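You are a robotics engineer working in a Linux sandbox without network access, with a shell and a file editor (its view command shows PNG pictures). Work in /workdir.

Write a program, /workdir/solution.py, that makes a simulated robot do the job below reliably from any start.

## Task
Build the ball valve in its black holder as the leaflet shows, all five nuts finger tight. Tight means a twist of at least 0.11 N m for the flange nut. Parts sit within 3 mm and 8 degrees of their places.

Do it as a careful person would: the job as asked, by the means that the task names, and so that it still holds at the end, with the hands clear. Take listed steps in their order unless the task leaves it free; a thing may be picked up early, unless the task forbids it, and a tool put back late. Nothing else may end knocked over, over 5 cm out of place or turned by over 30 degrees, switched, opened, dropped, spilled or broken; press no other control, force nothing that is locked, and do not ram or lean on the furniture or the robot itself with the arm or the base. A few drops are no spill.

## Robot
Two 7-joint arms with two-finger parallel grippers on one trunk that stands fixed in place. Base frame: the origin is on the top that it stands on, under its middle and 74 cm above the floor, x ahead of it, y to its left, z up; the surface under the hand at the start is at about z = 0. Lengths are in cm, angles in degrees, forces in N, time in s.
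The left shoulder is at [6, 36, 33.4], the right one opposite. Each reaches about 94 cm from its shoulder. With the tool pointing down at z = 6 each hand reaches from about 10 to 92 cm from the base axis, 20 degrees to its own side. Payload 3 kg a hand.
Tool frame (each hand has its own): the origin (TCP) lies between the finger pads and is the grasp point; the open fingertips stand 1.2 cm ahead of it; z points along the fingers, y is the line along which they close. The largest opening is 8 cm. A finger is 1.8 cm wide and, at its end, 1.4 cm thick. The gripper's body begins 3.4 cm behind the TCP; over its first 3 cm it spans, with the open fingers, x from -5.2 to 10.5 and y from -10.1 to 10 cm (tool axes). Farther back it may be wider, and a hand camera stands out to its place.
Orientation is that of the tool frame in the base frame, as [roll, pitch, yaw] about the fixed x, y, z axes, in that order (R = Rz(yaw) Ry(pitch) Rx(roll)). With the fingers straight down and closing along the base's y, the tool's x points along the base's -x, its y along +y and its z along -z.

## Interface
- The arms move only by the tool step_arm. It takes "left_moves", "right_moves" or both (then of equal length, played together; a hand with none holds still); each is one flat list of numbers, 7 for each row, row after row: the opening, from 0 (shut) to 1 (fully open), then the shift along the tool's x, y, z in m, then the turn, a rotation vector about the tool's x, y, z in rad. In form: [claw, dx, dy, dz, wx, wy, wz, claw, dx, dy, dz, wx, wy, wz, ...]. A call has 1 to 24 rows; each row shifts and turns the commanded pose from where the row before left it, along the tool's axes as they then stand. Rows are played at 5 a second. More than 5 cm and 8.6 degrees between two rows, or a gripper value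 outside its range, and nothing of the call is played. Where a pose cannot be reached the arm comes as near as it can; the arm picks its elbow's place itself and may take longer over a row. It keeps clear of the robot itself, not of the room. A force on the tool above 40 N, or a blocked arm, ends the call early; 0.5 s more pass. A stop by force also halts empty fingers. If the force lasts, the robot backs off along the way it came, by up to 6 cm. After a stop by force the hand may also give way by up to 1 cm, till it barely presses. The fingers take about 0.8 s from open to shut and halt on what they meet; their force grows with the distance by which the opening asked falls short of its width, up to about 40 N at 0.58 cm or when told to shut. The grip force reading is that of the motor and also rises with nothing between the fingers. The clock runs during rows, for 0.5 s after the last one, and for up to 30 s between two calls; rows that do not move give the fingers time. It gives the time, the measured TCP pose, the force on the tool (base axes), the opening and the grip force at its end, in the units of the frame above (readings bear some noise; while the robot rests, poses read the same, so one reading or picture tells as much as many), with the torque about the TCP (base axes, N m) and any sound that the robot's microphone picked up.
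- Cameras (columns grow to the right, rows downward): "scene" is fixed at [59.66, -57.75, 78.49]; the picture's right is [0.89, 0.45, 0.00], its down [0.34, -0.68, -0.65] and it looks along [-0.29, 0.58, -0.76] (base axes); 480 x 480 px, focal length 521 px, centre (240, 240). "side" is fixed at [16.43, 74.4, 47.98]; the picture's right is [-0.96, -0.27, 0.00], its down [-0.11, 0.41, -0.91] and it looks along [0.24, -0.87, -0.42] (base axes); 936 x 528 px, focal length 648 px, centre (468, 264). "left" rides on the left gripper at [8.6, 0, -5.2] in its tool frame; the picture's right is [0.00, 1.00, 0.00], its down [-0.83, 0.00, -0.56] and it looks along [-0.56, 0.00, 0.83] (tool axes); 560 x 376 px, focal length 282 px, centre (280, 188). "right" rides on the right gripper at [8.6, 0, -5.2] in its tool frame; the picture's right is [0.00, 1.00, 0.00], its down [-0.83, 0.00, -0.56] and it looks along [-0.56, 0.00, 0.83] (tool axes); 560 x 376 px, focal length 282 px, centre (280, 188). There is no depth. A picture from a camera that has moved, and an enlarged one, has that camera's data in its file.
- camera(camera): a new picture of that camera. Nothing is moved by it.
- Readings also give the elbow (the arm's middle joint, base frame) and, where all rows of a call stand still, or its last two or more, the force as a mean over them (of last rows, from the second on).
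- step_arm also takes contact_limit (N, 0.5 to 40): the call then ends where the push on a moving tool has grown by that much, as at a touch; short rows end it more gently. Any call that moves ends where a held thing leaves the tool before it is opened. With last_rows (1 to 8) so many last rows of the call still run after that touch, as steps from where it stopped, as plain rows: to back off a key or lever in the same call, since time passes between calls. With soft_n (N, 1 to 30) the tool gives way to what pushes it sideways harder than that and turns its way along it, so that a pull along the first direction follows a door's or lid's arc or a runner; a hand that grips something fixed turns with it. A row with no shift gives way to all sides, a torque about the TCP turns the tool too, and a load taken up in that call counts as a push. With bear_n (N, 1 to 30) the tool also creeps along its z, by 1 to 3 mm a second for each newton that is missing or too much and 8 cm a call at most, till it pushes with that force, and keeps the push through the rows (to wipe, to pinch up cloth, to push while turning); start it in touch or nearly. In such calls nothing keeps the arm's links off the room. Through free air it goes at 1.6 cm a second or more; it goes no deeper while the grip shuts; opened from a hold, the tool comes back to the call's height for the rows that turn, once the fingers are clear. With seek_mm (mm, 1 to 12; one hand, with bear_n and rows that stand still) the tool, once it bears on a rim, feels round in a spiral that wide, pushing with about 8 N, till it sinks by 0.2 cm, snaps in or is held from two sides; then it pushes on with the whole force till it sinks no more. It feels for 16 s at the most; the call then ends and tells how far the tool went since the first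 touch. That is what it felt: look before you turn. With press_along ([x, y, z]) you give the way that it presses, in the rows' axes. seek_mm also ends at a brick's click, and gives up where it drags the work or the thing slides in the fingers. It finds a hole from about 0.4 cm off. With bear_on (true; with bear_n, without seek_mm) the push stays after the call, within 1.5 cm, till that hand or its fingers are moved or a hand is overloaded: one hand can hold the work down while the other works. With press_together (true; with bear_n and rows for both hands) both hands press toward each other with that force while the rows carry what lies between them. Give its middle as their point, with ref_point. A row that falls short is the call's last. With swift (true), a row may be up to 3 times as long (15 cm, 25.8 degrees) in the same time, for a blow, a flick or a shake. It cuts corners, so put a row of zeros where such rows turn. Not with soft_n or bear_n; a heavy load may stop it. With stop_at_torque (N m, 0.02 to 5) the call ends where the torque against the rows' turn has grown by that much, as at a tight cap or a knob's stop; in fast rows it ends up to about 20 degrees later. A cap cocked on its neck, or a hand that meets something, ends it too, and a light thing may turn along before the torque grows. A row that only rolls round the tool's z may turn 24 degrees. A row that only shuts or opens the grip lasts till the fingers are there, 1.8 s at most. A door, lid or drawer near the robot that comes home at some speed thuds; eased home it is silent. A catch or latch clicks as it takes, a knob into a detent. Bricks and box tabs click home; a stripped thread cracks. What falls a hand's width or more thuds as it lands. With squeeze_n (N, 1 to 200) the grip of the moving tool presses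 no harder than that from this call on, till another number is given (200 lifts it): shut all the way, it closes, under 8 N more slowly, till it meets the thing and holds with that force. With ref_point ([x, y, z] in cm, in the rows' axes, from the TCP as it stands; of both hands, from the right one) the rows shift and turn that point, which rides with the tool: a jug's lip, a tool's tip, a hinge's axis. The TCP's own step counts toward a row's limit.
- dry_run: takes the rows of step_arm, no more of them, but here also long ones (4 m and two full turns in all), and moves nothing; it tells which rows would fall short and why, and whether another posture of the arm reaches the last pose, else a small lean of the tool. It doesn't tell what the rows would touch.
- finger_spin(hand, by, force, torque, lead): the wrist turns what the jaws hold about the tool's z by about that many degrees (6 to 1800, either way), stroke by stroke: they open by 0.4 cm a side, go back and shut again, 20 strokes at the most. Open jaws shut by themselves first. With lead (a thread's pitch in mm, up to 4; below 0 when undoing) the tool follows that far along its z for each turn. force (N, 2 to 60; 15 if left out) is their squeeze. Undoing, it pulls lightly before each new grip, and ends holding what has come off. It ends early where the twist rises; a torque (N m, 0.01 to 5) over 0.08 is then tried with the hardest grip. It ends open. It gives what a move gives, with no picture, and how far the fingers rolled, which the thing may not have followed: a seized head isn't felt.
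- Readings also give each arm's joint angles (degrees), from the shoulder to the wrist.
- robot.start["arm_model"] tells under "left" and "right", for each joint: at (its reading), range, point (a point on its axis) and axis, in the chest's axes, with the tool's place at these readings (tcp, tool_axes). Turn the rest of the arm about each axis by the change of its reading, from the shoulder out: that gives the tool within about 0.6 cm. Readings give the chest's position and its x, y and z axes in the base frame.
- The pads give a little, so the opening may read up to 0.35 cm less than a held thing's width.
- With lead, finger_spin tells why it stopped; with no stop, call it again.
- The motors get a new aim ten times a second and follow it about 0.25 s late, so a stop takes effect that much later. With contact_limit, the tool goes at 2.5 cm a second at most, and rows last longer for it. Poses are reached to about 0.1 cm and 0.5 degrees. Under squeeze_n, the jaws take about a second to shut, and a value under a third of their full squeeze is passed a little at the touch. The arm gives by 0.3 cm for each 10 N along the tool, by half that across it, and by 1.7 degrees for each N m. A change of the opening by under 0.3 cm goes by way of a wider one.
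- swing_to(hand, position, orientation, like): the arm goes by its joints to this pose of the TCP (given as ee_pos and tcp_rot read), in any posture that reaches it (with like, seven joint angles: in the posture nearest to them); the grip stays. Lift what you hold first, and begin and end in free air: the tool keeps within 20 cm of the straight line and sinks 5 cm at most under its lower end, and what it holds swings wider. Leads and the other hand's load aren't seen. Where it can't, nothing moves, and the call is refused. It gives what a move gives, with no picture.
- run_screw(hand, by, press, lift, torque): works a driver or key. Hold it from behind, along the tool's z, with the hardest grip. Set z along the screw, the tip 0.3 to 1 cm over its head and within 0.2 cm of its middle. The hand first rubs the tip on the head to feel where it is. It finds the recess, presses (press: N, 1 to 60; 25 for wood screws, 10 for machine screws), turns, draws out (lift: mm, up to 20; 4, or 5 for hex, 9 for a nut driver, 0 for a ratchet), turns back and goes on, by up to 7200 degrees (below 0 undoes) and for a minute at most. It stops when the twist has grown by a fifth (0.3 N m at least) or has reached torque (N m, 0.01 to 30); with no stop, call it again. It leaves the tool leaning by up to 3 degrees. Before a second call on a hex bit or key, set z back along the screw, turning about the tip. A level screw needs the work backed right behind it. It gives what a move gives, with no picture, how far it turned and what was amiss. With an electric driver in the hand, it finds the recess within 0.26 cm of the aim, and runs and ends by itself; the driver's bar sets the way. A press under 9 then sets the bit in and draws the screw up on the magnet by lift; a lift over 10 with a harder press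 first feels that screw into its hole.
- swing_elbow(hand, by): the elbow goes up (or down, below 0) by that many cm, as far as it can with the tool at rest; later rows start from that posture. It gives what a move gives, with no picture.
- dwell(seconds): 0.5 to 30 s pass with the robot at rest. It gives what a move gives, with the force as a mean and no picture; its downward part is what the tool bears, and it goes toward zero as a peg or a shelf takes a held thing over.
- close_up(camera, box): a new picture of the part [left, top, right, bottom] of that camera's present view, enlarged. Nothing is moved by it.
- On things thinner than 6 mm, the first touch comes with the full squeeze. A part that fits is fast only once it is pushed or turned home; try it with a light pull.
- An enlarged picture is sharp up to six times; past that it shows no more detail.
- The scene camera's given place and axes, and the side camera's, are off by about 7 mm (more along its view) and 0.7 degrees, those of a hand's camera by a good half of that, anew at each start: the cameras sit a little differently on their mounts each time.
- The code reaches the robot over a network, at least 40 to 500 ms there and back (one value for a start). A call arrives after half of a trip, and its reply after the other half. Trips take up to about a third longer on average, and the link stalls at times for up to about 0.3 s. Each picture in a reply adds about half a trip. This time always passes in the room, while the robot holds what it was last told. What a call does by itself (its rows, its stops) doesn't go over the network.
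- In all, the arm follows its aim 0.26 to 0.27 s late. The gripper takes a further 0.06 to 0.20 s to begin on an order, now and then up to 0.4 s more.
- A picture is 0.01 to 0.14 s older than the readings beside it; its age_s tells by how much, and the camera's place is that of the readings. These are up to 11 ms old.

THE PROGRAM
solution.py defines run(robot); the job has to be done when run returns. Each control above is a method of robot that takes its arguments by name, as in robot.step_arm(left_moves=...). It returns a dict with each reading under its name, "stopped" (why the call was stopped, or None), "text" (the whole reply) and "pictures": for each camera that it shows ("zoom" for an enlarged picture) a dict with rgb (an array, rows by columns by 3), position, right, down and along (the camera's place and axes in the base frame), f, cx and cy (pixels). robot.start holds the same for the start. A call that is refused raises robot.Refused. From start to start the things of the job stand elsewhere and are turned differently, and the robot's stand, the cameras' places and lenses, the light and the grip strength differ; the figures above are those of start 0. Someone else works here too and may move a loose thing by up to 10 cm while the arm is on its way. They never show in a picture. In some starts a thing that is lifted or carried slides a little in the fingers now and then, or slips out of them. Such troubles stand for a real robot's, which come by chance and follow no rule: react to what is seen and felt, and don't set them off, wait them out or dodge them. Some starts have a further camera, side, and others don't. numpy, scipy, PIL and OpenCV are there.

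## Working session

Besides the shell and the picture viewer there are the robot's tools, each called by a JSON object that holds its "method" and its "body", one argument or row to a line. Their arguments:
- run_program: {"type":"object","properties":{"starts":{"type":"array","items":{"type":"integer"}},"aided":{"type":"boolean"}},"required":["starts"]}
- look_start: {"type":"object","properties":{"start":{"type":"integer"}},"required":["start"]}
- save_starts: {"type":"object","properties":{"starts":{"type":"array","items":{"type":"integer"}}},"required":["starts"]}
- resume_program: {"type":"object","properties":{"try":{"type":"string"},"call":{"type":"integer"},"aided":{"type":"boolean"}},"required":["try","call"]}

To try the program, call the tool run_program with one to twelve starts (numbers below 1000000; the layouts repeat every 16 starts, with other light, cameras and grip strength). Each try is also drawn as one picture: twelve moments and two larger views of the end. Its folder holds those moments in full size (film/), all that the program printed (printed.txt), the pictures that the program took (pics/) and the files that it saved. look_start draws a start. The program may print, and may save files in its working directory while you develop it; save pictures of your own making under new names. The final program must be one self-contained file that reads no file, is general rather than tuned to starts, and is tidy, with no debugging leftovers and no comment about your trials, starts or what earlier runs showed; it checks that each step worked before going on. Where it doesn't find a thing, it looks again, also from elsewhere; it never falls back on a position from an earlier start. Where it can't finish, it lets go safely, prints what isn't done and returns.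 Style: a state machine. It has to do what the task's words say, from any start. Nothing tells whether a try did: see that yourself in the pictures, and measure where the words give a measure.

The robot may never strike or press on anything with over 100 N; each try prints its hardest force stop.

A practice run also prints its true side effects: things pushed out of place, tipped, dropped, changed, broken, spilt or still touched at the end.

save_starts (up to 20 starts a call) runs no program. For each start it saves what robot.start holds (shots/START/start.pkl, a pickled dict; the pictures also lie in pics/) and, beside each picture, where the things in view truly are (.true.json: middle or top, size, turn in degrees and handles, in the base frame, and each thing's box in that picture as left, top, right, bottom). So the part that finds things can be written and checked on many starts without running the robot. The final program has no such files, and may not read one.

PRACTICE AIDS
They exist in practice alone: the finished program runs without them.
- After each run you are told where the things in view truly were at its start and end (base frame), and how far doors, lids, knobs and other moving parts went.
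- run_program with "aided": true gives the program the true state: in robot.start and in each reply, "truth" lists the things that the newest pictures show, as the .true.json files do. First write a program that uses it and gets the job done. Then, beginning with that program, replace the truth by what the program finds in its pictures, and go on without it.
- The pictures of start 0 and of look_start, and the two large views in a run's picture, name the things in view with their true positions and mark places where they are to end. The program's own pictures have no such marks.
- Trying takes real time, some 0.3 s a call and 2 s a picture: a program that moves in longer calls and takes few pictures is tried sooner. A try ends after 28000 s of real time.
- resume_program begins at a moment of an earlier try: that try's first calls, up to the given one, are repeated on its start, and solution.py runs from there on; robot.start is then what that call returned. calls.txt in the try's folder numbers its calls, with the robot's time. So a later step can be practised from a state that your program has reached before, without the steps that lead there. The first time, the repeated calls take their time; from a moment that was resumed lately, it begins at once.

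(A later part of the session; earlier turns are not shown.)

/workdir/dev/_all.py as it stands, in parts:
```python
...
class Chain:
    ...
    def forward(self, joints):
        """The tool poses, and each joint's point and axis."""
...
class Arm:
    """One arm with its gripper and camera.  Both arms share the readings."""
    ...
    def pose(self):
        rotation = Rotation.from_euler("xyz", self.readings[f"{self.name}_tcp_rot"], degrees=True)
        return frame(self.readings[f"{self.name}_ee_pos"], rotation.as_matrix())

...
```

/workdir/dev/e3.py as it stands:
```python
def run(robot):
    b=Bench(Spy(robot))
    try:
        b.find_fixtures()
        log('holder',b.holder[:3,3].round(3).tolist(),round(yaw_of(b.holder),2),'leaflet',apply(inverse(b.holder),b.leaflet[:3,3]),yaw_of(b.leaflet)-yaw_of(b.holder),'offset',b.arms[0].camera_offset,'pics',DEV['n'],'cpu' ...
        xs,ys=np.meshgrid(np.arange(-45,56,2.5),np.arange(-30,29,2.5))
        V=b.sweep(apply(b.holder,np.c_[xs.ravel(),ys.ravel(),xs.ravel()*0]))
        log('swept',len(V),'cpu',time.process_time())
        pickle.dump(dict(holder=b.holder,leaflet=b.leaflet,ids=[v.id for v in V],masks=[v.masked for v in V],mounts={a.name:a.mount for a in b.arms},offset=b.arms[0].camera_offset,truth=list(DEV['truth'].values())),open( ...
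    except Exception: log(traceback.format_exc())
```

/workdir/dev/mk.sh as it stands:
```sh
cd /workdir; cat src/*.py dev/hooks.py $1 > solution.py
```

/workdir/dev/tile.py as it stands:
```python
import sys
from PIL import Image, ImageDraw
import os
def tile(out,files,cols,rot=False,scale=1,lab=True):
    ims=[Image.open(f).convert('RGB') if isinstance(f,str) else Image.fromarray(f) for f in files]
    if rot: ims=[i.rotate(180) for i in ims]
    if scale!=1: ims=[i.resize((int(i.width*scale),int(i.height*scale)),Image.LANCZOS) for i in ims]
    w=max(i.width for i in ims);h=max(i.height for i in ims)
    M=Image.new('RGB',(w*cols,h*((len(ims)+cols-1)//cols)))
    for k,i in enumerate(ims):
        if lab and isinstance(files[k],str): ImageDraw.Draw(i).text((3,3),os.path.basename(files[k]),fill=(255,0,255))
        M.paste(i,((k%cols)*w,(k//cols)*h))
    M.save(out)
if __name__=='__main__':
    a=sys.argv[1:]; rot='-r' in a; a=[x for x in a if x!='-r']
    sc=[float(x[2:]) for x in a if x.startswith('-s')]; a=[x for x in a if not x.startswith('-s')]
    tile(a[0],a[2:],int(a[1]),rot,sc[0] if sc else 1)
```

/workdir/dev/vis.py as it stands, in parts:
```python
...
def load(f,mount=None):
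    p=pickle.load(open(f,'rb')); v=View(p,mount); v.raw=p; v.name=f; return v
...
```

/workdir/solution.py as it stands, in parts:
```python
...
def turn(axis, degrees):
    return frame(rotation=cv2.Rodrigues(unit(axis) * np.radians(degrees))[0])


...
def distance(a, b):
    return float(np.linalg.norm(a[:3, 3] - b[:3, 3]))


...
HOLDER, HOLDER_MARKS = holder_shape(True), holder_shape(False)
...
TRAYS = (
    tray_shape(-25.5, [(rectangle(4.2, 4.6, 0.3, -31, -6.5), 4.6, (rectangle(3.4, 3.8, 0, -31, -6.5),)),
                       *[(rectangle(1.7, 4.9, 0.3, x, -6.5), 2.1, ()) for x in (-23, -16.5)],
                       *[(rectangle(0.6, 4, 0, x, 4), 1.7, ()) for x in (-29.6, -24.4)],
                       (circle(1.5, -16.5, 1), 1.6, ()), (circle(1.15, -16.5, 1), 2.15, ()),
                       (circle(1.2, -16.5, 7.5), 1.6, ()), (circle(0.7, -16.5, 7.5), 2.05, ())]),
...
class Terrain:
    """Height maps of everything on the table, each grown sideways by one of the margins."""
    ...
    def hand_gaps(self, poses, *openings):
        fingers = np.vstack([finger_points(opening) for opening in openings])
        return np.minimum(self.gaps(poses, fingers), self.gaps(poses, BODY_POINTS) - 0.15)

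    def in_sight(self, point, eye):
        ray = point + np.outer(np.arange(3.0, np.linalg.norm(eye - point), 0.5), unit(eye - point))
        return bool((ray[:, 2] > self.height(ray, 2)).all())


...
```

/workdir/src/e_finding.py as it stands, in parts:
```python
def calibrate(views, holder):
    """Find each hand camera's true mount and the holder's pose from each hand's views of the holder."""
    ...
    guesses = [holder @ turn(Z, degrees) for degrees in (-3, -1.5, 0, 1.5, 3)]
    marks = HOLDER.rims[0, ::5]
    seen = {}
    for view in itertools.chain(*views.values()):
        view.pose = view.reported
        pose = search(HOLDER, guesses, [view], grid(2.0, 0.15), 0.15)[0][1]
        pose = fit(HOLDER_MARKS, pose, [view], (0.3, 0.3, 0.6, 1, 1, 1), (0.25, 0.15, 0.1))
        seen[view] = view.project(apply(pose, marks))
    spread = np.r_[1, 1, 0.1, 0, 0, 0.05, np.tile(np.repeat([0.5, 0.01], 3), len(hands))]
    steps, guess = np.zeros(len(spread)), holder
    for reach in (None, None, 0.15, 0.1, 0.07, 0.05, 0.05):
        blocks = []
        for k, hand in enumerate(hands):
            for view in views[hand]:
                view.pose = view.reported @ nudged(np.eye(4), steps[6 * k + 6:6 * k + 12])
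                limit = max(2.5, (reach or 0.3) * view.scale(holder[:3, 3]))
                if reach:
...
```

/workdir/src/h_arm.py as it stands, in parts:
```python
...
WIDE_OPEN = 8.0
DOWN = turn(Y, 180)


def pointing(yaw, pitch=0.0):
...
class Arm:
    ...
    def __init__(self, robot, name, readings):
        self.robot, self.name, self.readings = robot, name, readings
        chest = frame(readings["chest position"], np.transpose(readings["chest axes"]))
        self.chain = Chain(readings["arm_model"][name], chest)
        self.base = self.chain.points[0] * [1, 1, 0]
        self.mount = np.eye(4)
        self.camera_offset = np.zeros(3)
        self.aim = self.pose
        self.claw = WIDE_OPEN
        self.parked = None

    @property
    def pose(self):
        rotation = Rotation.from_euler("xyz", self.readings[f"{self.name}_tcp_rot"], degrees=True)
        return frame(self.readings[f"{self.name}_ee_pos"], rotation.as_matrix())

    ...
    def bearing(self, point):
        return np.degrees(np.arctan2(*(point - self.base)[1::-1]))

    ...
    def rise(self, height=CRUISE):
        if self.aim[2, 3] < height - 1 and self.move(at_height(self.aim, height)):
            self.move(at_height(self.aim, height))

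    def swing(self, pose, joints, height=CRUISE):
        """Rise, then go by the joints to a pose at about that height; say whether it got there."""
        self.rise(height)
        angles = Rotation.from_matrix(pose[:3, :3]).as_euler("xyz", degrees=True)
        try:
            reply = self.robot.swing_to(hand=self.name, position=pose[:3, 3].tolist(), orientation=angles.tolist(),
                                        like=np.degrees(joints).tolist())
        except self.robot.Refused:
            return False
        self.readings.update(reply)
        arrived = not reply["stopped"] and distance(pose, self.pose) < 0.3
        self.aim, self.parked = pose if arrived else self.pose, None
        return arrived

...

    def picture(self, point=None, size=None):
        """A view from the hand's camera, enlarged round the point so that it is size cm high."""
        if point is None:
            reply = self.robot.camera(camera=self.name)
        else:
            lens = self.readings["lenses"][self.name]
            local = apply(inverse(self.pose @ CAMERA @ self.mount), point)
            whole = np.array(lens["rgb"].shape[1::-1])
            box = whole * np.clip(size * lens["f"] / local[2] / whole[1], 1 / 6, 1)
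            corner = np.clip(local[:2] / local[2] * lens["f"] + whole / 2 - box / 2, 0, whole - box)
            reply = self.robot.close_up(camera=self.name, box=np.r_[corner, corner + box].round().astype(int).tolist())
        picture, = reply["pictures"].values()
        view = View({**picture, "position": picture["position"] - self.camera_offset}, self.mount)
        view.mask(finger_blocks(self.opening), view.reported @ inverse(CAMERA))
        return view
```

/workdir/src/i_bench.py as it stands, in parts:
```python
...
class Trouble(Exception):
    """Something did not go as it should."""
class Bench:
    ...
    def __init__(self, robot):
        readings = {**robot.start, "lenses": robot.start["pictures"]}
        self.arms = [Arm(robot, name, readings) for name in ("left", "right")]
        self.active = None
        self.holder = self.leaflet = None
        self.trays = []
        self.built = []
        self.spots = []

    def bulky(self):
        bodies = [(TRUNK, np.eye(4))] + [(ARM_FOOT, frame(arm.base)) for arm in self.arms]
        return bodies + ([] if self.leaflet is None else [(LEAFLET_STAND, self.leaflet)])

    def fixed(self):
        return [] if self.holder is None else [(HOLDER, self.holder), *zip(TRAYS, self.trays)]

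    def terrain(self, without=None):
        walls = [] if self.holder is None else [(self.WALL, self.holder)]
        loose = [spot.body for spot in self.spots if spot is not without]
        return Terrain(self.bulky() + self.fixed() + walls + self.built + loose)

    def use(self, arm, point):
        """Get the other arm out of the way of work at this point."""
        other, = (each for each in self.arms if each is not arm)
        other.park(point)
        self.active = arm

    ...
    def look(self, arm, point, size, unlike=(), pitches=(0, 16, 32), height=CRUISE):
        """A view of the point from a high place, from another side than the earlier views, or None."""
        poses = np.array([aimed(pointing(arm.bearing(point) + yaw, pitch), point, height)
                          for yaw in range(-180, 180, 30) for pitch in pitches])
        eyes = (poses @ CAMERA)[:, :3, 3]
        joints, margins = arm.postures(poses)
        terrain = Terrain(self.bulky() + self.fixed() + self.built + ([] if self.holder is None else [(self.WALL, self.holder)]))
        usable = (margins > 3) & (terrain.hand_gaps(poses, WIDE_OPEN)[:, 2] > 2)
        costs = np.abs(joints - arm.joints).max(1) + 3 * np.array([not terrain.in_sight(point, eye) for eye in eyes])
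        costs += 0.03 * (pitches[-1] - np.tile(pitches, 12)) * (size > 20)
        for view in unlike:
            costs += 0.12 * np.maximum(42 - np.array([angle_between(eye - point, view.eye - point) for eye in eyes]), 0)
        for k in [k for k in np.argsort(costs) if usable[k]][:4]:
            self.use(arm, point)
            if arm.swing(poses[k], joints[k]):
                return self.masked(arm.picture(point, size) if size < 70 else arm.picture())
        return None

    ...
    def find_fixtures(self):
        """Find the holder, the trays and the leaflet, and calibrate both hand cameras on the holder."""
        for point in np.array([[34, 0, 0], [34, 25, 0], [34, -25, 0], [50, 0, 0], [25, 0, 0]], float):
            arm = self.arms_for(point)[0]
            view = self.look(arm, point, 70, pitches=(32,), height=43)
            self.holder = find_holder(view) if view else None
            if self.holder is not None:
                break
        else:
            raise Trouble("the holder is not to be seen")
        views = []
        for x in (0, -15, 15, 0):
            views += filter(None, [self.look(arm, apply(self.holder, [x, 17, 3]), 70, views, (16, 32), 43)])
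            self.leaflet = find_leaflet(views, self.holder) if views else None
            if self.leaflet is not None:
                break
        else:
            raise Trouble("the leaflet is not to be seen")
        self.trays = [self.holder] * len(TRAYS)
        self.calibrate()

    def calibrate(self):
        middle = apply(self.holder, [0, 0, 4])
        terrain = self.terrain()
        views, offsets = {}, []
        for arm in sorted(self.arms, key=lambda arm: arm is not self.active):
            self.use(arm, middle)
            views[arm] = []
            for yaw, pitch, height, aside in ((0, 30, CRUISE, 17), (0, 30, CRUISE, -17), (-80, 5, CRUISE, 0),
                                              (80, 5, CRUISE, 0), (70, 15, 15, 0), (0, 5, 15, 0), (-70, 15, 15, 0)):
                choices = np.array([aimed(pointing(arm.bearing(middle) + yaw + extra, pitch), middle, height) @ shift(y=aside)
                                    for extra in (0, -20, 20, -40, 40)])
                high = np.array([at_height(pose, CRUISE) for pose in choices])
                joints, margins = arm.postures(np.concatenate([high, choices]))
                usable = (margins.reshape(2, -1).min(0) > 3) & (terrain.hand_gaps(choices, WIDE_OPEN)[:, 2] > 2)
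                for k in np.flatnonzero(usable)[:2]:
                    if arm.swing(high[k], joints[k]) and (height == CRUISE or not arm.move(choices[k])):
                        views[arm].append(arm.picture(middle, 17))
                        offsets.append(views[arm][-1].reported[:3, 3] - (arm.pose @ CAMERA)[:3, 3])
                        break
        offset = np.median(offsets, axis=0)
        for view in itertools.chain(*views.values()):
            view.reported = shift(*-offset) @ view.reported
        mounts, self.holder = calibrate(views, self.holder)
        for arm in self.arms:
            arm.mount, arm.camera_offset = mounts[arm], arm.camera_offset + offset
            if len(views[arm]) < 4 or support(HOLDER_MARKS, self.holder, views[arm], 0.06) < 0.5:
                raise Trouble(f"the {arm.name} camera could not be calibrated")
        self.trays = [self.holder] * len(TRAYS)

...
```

```bash
cd /workdir; for s in 0 2 13; do echo == $s; cat runs/013_start$s/log.txt; done; cat runs/013_start2/calls.txt | cut -c1-200 | head -100
```

```text
== 0
[45 75s] holder [36.017, 0.984, -0.081] -90.02 leaflet [-5.7  16.66  0.08] -6.022198817070674 offset [0.05 0.04 0.04] pics 16 cpu 2.632571578
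[71 113s] swept 12 cpu 3.554204174
== 2
[1 2s]    ! swing_to ['stopped (left hand): the force on the tool passed its limit at 44 N (the readings are from after the stop); the commanded pose is now the measured one']
[2 4s]    ! swing_to ['stopped (left hand): the force on the tool passed its limit at 40 N (the readings are from after the stop); the commanded pose is now the measured one']
[3 5s]    ! swing_to ['stopped (left hand): the force on the tool passed its limit at 40 N (the readings are from after the stop); the commanded pose is now the measured one']
[7 9s]    ! swing_to ['stopped (left hand): the force on the tool passed its limit at 40 N (the readings are from after the stop); the commanded pose is now the measured one']
[8 10s]    ! swing_to ['stopped (left hand): the force on the tool passed its limit at 40 N (the readings are from after the stop); the commanded pose is now the measured one']
[9 11s]    ! swing_to ['stopped (left hand): the force on the tool passed its limit at 40 N (the readings are from after the stop); the commanded pose is now the measured one']
[12 14s]    ! swing_to ['stopped (left hand): the force on the tool passed its limit at 40 N (the readings are from after the stop); the commanded pose is now the measured one']
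[13 15s]    ! swing_to ['stopped (left hand): the force on the tool passed its limit at 40 N (the readings are from after the stop); the commanded pose is now the measured one']
[14 16s]    ! swing_to ['stopped (left hand): the force on the tool passed its limit at 40 N (the readings are from after the stop); the commanded pose is now the measured one']
[38 53s] REFUSED swing_to left [ 17.3 -19.1  33. ] it found no way there; nothing moved
[39 53s] REFUSED swing_to left [ 21.6 -23.2  33. ] it found no way there; nothing moved
[58 81s] holder [31.817, -9.2, -0.032] -44.97 leaflet [ 2.39 17.63  0.03] -1.66504231334023 offset [ 0.06 -0.06  0.05] pics 14 cpu 2.544337401
[62 86s] REFUSED swing_to left [-12.1   6.1  37. ] it found no way there; nothing moved
[63 86s] REFUSED swing_to left [-13.1   7.1  37. ] it found no way there; nothing moved
[87 122s] REFUSED swing_to right [-9.3 -4.  37. ] it found no way there; nothing moved
[88 122s] REFUSED swing_to right [-9.8 -5.4 37. ] it found no way there; nothing moved
[92 134s] swept 14 cpu 3.611958637
== 13
[44 76s] holder [36.004, -18.964, -0.027] -90.06 leaflet [ 7.14 17.8   0.03] -1.0285119091527406 offset [-0.08 -0.05 -0.01] pics 15 cpu 2.547012012
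[78 130s] swept 16 cpu 3.83351725
1 2.1 s swing_to
2 3.7 s swing_to
3 4.8 s swing_to
4 5.6 s step_arm
5 7.5 s swing_to
6 7.6 s camera
7 9.2 s swing_to
8 10.4 s swing_to
9 11.4 s swing_to
10 12.8 s swing_to
11 12.9 s camera
12 14.2 s swing_to
13 15.3 s swing_to
14 16.3 s swing_to
15 18.0 s swing_to
16 18.1 s close_up
17 20.5 s swing_to
18 20.6 s close_up
19 24.7 s swing_to
20 24.8 s close_up
21 30.0 s swing_to
22 30.1 s close_up
23 31.7 s swing_to
24 33.4 s step_arm
25 33.5 s close_up
26 35.1 s step_arm
27 37.3 s swing_to
28 38.9 s step_arm
29 39.0 s close_up
30 40.7 s step_arm
31 42.9 s swing_to
32 44.5 s step_arm
33 44.6 s close_up
34 46.3 s step_arm
35 50.6 s swing_to
36 52.8 s swing_to
37 52.9 s close_up
38 55.8 s swing_to
39 55.9 s close_up
40 61.0 s swing_to
41 61.0 s close_up
42 62.6 s swing_to
43 64.2 s step_arm
44 64.3 s close_up
45 66.0 s step_arm
46 68.2 s swing_to
47 69.8 s step_arm
48 71.5 s step_arm
49 72.3 s step_arm
50 73.6 s swing_to
51 75.2 s step_arm
52 76.8 s step_arm
53 77.6 s step_arm
54 79.4 s swing_to
55 81.0 s step_arm
56 81.1 s close_up
57 83.9 s step_arm
58 85.7 s swing_to
59 85.8 s close_up
60 90.4 s swing_to
61 90.5 s close_up
62 94.5 s swing_to
63 94.6 s close_up
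64 96.7 s swing_to
65 96.8 s close_up
66 98.4 s swing_to
67 98.5 s close_up
68 104.0 s swing_to
69 106.8 s swing_to
70 106.9 s close_up
71 109.2 s swing_to
72 109.3 s close_up
73 111.3 s swing_to
74 111.4 s close_up
75 113.5 s swing_to
76 113.5 s close_up
77 116.3 s swing_to
78 116.4 s close_up
79 120.2 s swing_to
80 120.3 s close_up
81 122.3 s swing_to
82 122.4 s close_up
83 129.3 s swing_to
84 129.4 s close_up
85 134.1 s swing_to
86 134.2 s close_up
```

View /workdir/runs/013_start2/film.png

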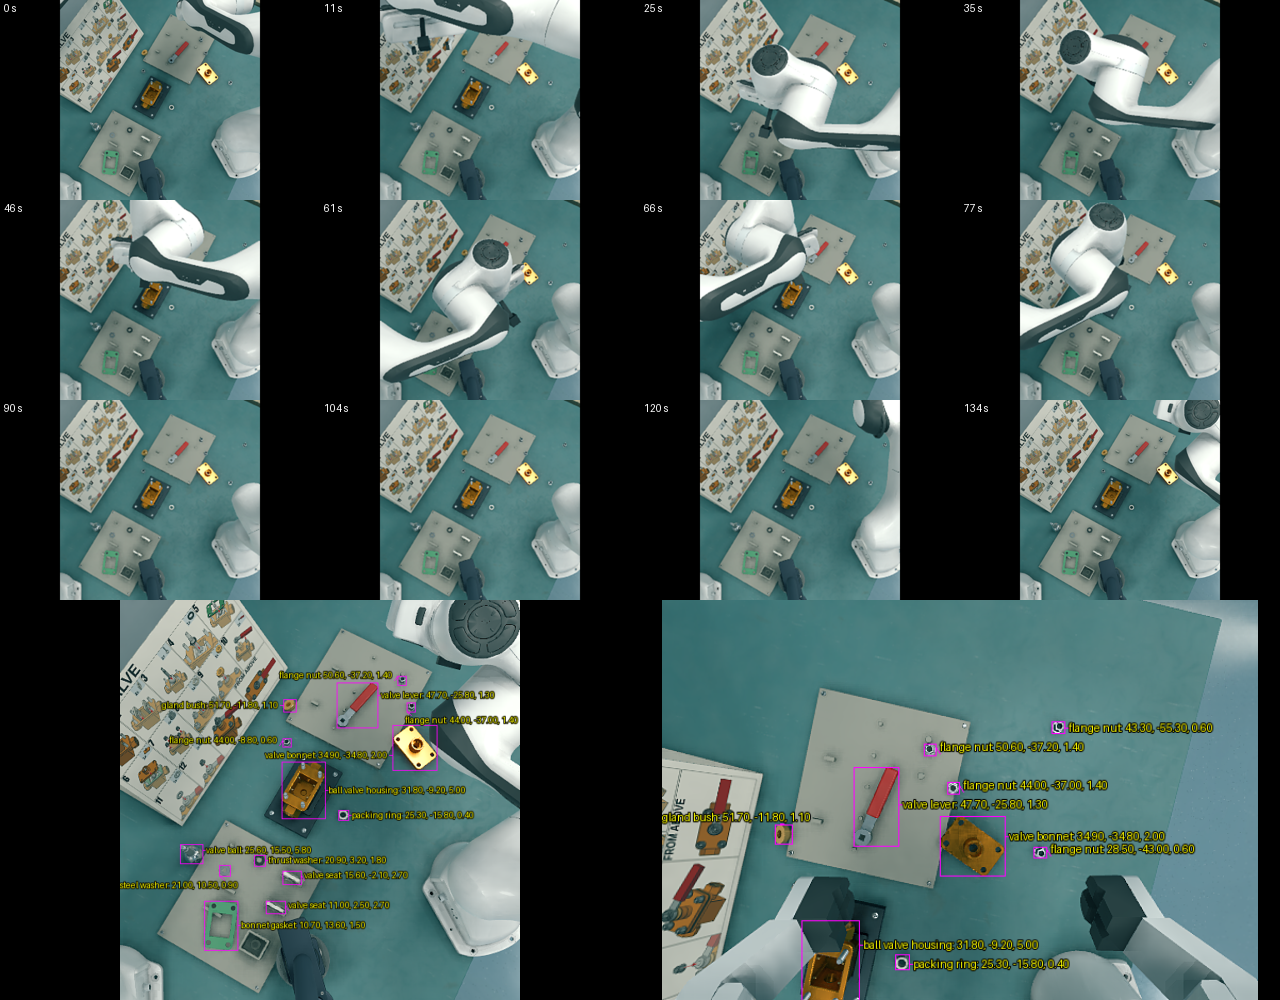

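```bash
cd /workdir
python3 - <<'E'
exec(open('dev/vis.py').read())
st=pickle.load(open('shots/2/start.pkl','rb'))
for n in('left','right'):
    a=Arm(None,n,st); print(a.pose[:3,3],np.degrees(a.joints))
a=Arm(None,'left',st)
for j in ([0,-45,0,100,0,125,0],[0,-40,0,90,0,130,0],[0,0,0,55,0,125,0]):
    T,P,A=a.chain.forward(np.radians([j])); print(T[0,:3,3],T[0,:3,2],T[0,:3,0],P[0].round(0).tolist())
for s in range(16):
    st=pickle.load(open(f'shots/{s}/start.pkl','rb')); print(s,st['left_ee_pos'],st['right_ee_pos'],list(st['pictures']),st['pictures']['left']['rgb'].shape,round(st['pictures']['left']['f']),round(st['pictures']['right']['f']))
E
```

```text
[64.72  3.11 37.49] [30.  21.5 -1.  83.   0.4 75.5 29.1]
[ 45.82 -32.17  29.81] [  0.3 -23.6   5.1 148.3   2.5  55.2   3.5]
[25.002 35.977 69.671] [ 0. -0. -1.] [-1. -0. -0.] [[6.0, 36.0, 33.0], [6.0, 36.0, 33.0], [-16.0, 36.0, 56.0], [-11.0, 36.0, 62.0], [16.0, 36.0, 90.0], [16.0, 36.0, 90.0], [25.0, 36.0, 80.0]]
[24.91  35.976 73.222] [ 0. -0. -1.] [-1. -0. -0.] [[6.0, 36.0, 33.0], [6.0, 36.0, 33.0], [-14.0, 36.0, 58.0], [-8.0, 36.0, 63.0], [16.0, 36.0, 94.0], [16.0, 36.0, 94.0], [25.0, 36.0, 83.0]]
[49.764 35.977 73.093] [ 0. -0. -1.] [-1. -0. -0.] [[6.0, 36.0, 33.0], [6.0, 36.0, 33.0], [6.0, 36.0, 65.0], [14.0, 36.0, 65.0], [41.0, 36.0, 94.0], [41.0, 36.0, 94.0], [50.0, 36.0, 83.0]]
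0 [50.48, 26.47, 33.87] [61.43, -11.44, 36.44] ['scene', 'right', 'left', 'side'] (376, 560, 3) 282 282
1 [49.39, 40.01, 34.08] [60.17, -1.87, 28.52] ['scene', 'right', 'left', 'side'] (376, 560, 3) 282 282
2 [64.72, 3.11, 37.49] [45.82, -32.17, 29.81] ['scene', 'right', 'left', 'side'] (376, 560, 3) 282 282
3 [55.52, 33.06, 30.57] [58.86, -14.93, 32.74] ['scene', 'right', 'left', 'side'] (376, 560, 3) 282 282
4 [58.56, 37.36, 37.77] [66.54, -3.94, 31.8] ['scene', 'right', 'left', 'side'] (376, 560, 3) 282 282
5 [47.1, 47.9, 33.61] [65.65, -0.41, 29.94] ['scene', 'right', 'left', 'side'] (376, 560, 3) 282 282
6 [50.86, 20.01, 34.12] [56.39, -24.9, 31.01] ['scene', 'right', 'left', 'side'] (376, 560, 3) 282 282
7 [43.01, 43.02, 38.02] [51.96, -8.74, 37.94] ['scene', 'right', 'left', 'side'] (376, 560, 3) 282 282
8 [44.47, 26.25, 37.5] [61.94, -17.73, 37.28] ['scene', 'right', 'left', 'side'] (376, 560, 3) 282 282
9 [62.98, 29.51, 30.44] [58.8, -21.45, 37.53] ['scene', 'right', 'left', 'side'] (376, 560, 3) 282 282
10 [65.88, 22.38, 36.49] [55.88, -30.98, 30.24] ['scene', 'right', 'left', 'side'] (376, 560, 3) 282 282
11 [45.53, 50.47, 31.03] [63.44, -4.69, 27.97] ['scene', 'right', 'left', 'side'] (376, 560, 3) 282 282
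12 [54.08, 43.78, 28.64] [54.49, -12.79, 36.35] ['scene', 'right', 'left', 'side'] (376, 560, 3) 282 282
13 [58.81, -4.45, 34.15] [36.04, -51.25, 37.23] ['scene', 'right', 'left', 'side'] (376, 560, 3) 282 282
14 [49.85, 41.79, 29.66] [54.58, -12.44, 27.71] ['scene', 'right', 'left', 'side'] (376, 560, 3) 282 282
15 [48.48, -1.52, 31.77] [46.47, -48.52, 31.29] ['scene', 'right', 'left', 'side'] (376, 560, 3) 282 282
```

```bash
cd /workdir; python3 - <<'E'
import re
p='src/h_arm.py'; s=open(p).read()
a=s.index('    def swing(self'); b=s.index('    def picture(self')
s=s[:a]+'''    def swing(self, pose, joints):
        """Go by the joints, if that way is clear of the room, and say whether it got there."""
        way = self.chain.forward(np.linspace(self.joints, joints, 16)[2:])[0]
        if self.room.hand_gaps(way, WIDE_OPEN)[:, 2].min() < 0:
            return False
        angles = Rotation.from_matrix(pose[:3, :3]).as_euler("xyz", degrees=True)
        try:
            reply = self.robot.swing_to(hand=self.name, position=pose[:3, 3].tolist(), orientation=angles.tolist(),
                                        like=np.degrees(joints).tolist())
        except self.robot.Refused:
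            return False
        self.readings.update(reply)
        arrived = not reply["stopped"] and distance(pose, self.pose) < 0.3
        self.aim, self.parked = pose if arrived else self.pose, None
        return arrived

    def stand(self, posture, heading):
        joints = np.radians([np.clip(heading, -155, 155) * self.chain.axes[0, 2], *posture])
        return self.swing(self.chain.forward(joints[None])[0][0], joints)

    def travel(self, pose, joints):
        """Rise and swing to a high pose, if need be by way of the folded posture."""
        self.rise()
        if self.swing(pose, joints):
            return True
        if not self.can_fold or not all(self.stand(FOLDED, self.bearing(at[:3, 3])) for at in (self.aim, pose)):
            return False
        return self.swing(pose, joints)

    def park(self, away_from):
        """Fold up; if the other arm is to work close by, turn away from there as well."""
        side = np.sign(self.base[1])
        near = np.linalg.norm((away_from - self.base)[:2]) < 38
        wanted = side * (np.clip(side * self.bearing(2 * self.base - away_from) % 360, 90, 150) if near else 15)
        if self.parked is not None and (not near or abs(wanted - self.parked) < 15):
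            return
        if self.parked is None:
            self.rise()
            self.stand(FOLDED, self.bearing(self.aim[:3, 3]))
        if self.stand(FOLDED, wanted):
            if near:
                self.stand(ERECT, wanted)
            self.parked = wanted

'''+s[b:]
s=s.replace('''DOWN = turn(Y, 180)
''','''DOWN = turn(Y, 180)
FOLDED, ERECT = (-45, 0, 100, 0, 125, 0), (0, 0, 55, 0, 125, 0)  # joints two to seven
''')
s=s.replace('''        self.parked = None

    @property
    def pose''','''        self.parked = None
        self.room = None
        self.can_fold = True

    @property
    def pose''')
open(p,'w').write(s)
p='src/i_bench.py'; s=open(p).read()
s=s.replace('''        self.spots = []

''','''        self.spots = []
        self.chart()

''',1)
a=s.index('    def terrain(self'); b=s.index('    def use(self')
s=s[:a]+'''    def scenery(self):
        return self.bulky() + self.fixed() + ([] if self.holder is None else [(self.WALL, self.holder)])

    def chart(self):
        self.room = Terrain(self.scenery())
        for arm in self.arms:
            arm.room = self.room

    def terrain(self, without=None):
        return Terrain(self.scenery() + self.built + [spot.body for spot in self.spots if spot is not without])

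'''+s[b:]
s=s.replace('''        terrain = Terrain(self.bulky() + self.fixed() + self.built + ([] if self.holder is None else [(self.WALL, self.holder)]))
        usable = (margins > 3) & (terrain.hand_gaps(poses, WIDE_OPEN)[:, 2] > 2)
        costs = np.abs(joints - arm.joints).max(1) + 3 * np.array([not terrain.in_sight(point, eye) for eye in eyes])''','''        usable = (margins > 3) & (self.room.hand_gaps(poses, WIDE_OPEN)[:, 2] > 2)
        costs = np.abs(joints - arm.joints).max(1) + 3 * np.array([not self.room.in_sight(point, eye) for eye in eyes])''')
s=s.replace('if arm.swing(poses[k], joints[k]):','if arm.travel(poses[k], joints[k]):')
s=s.replace('if arm.swing(high[k], joints[k]) and','if arm.travel(high[k], joints[k]) and')
s=s.replace('''            raise Trouble("the holder is not to be seen")
''','''            raise Trouble("the holder is not to be seen")
        self.chart()
''')
s=s.replace('''        self.trays = [self.holder] * len(TRAYS)
        self.calibrate()''','''        self.chart()
        self.calibrate()''')
s=s.replace('''        terrain = self.terrain()
        views, offsets''','''        views, offsets''').replace("(terrain.hand_gaps(choices","(self.room.hand_gaps(choices")
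s=s.replace('''        self.trays = [self.holder] * len(TRAYS)

''','''        self.chart()

''')
s=s.replace('''        self.trays = []
''','').replace("[(HOLDER, self.holder), *zip(TRAYS, self.trays)]","[(shape, self.holder) for shape in (HOLDER, *TRAYS)]")
s=s.replace("self.holder = self.leaflet = None","self.holder = self.leaflet = self.room = None")
open(p,'w').write(s)
p='src/e_finding.py'; s=open(p).read()
s=s.replace("np.r_[1, 1, 0.1, 0, 0, 0.05,","np.r_[1, 1, 0, 0, 0, 0.05,")
open(p,'w').write(s)
E
sh dev/mk.sh dev/e3.py; python3 -c "exec(open('solution.py').read().replace(\"open('log.txt','w')\",'None'))"
```

```text
(no output)
```

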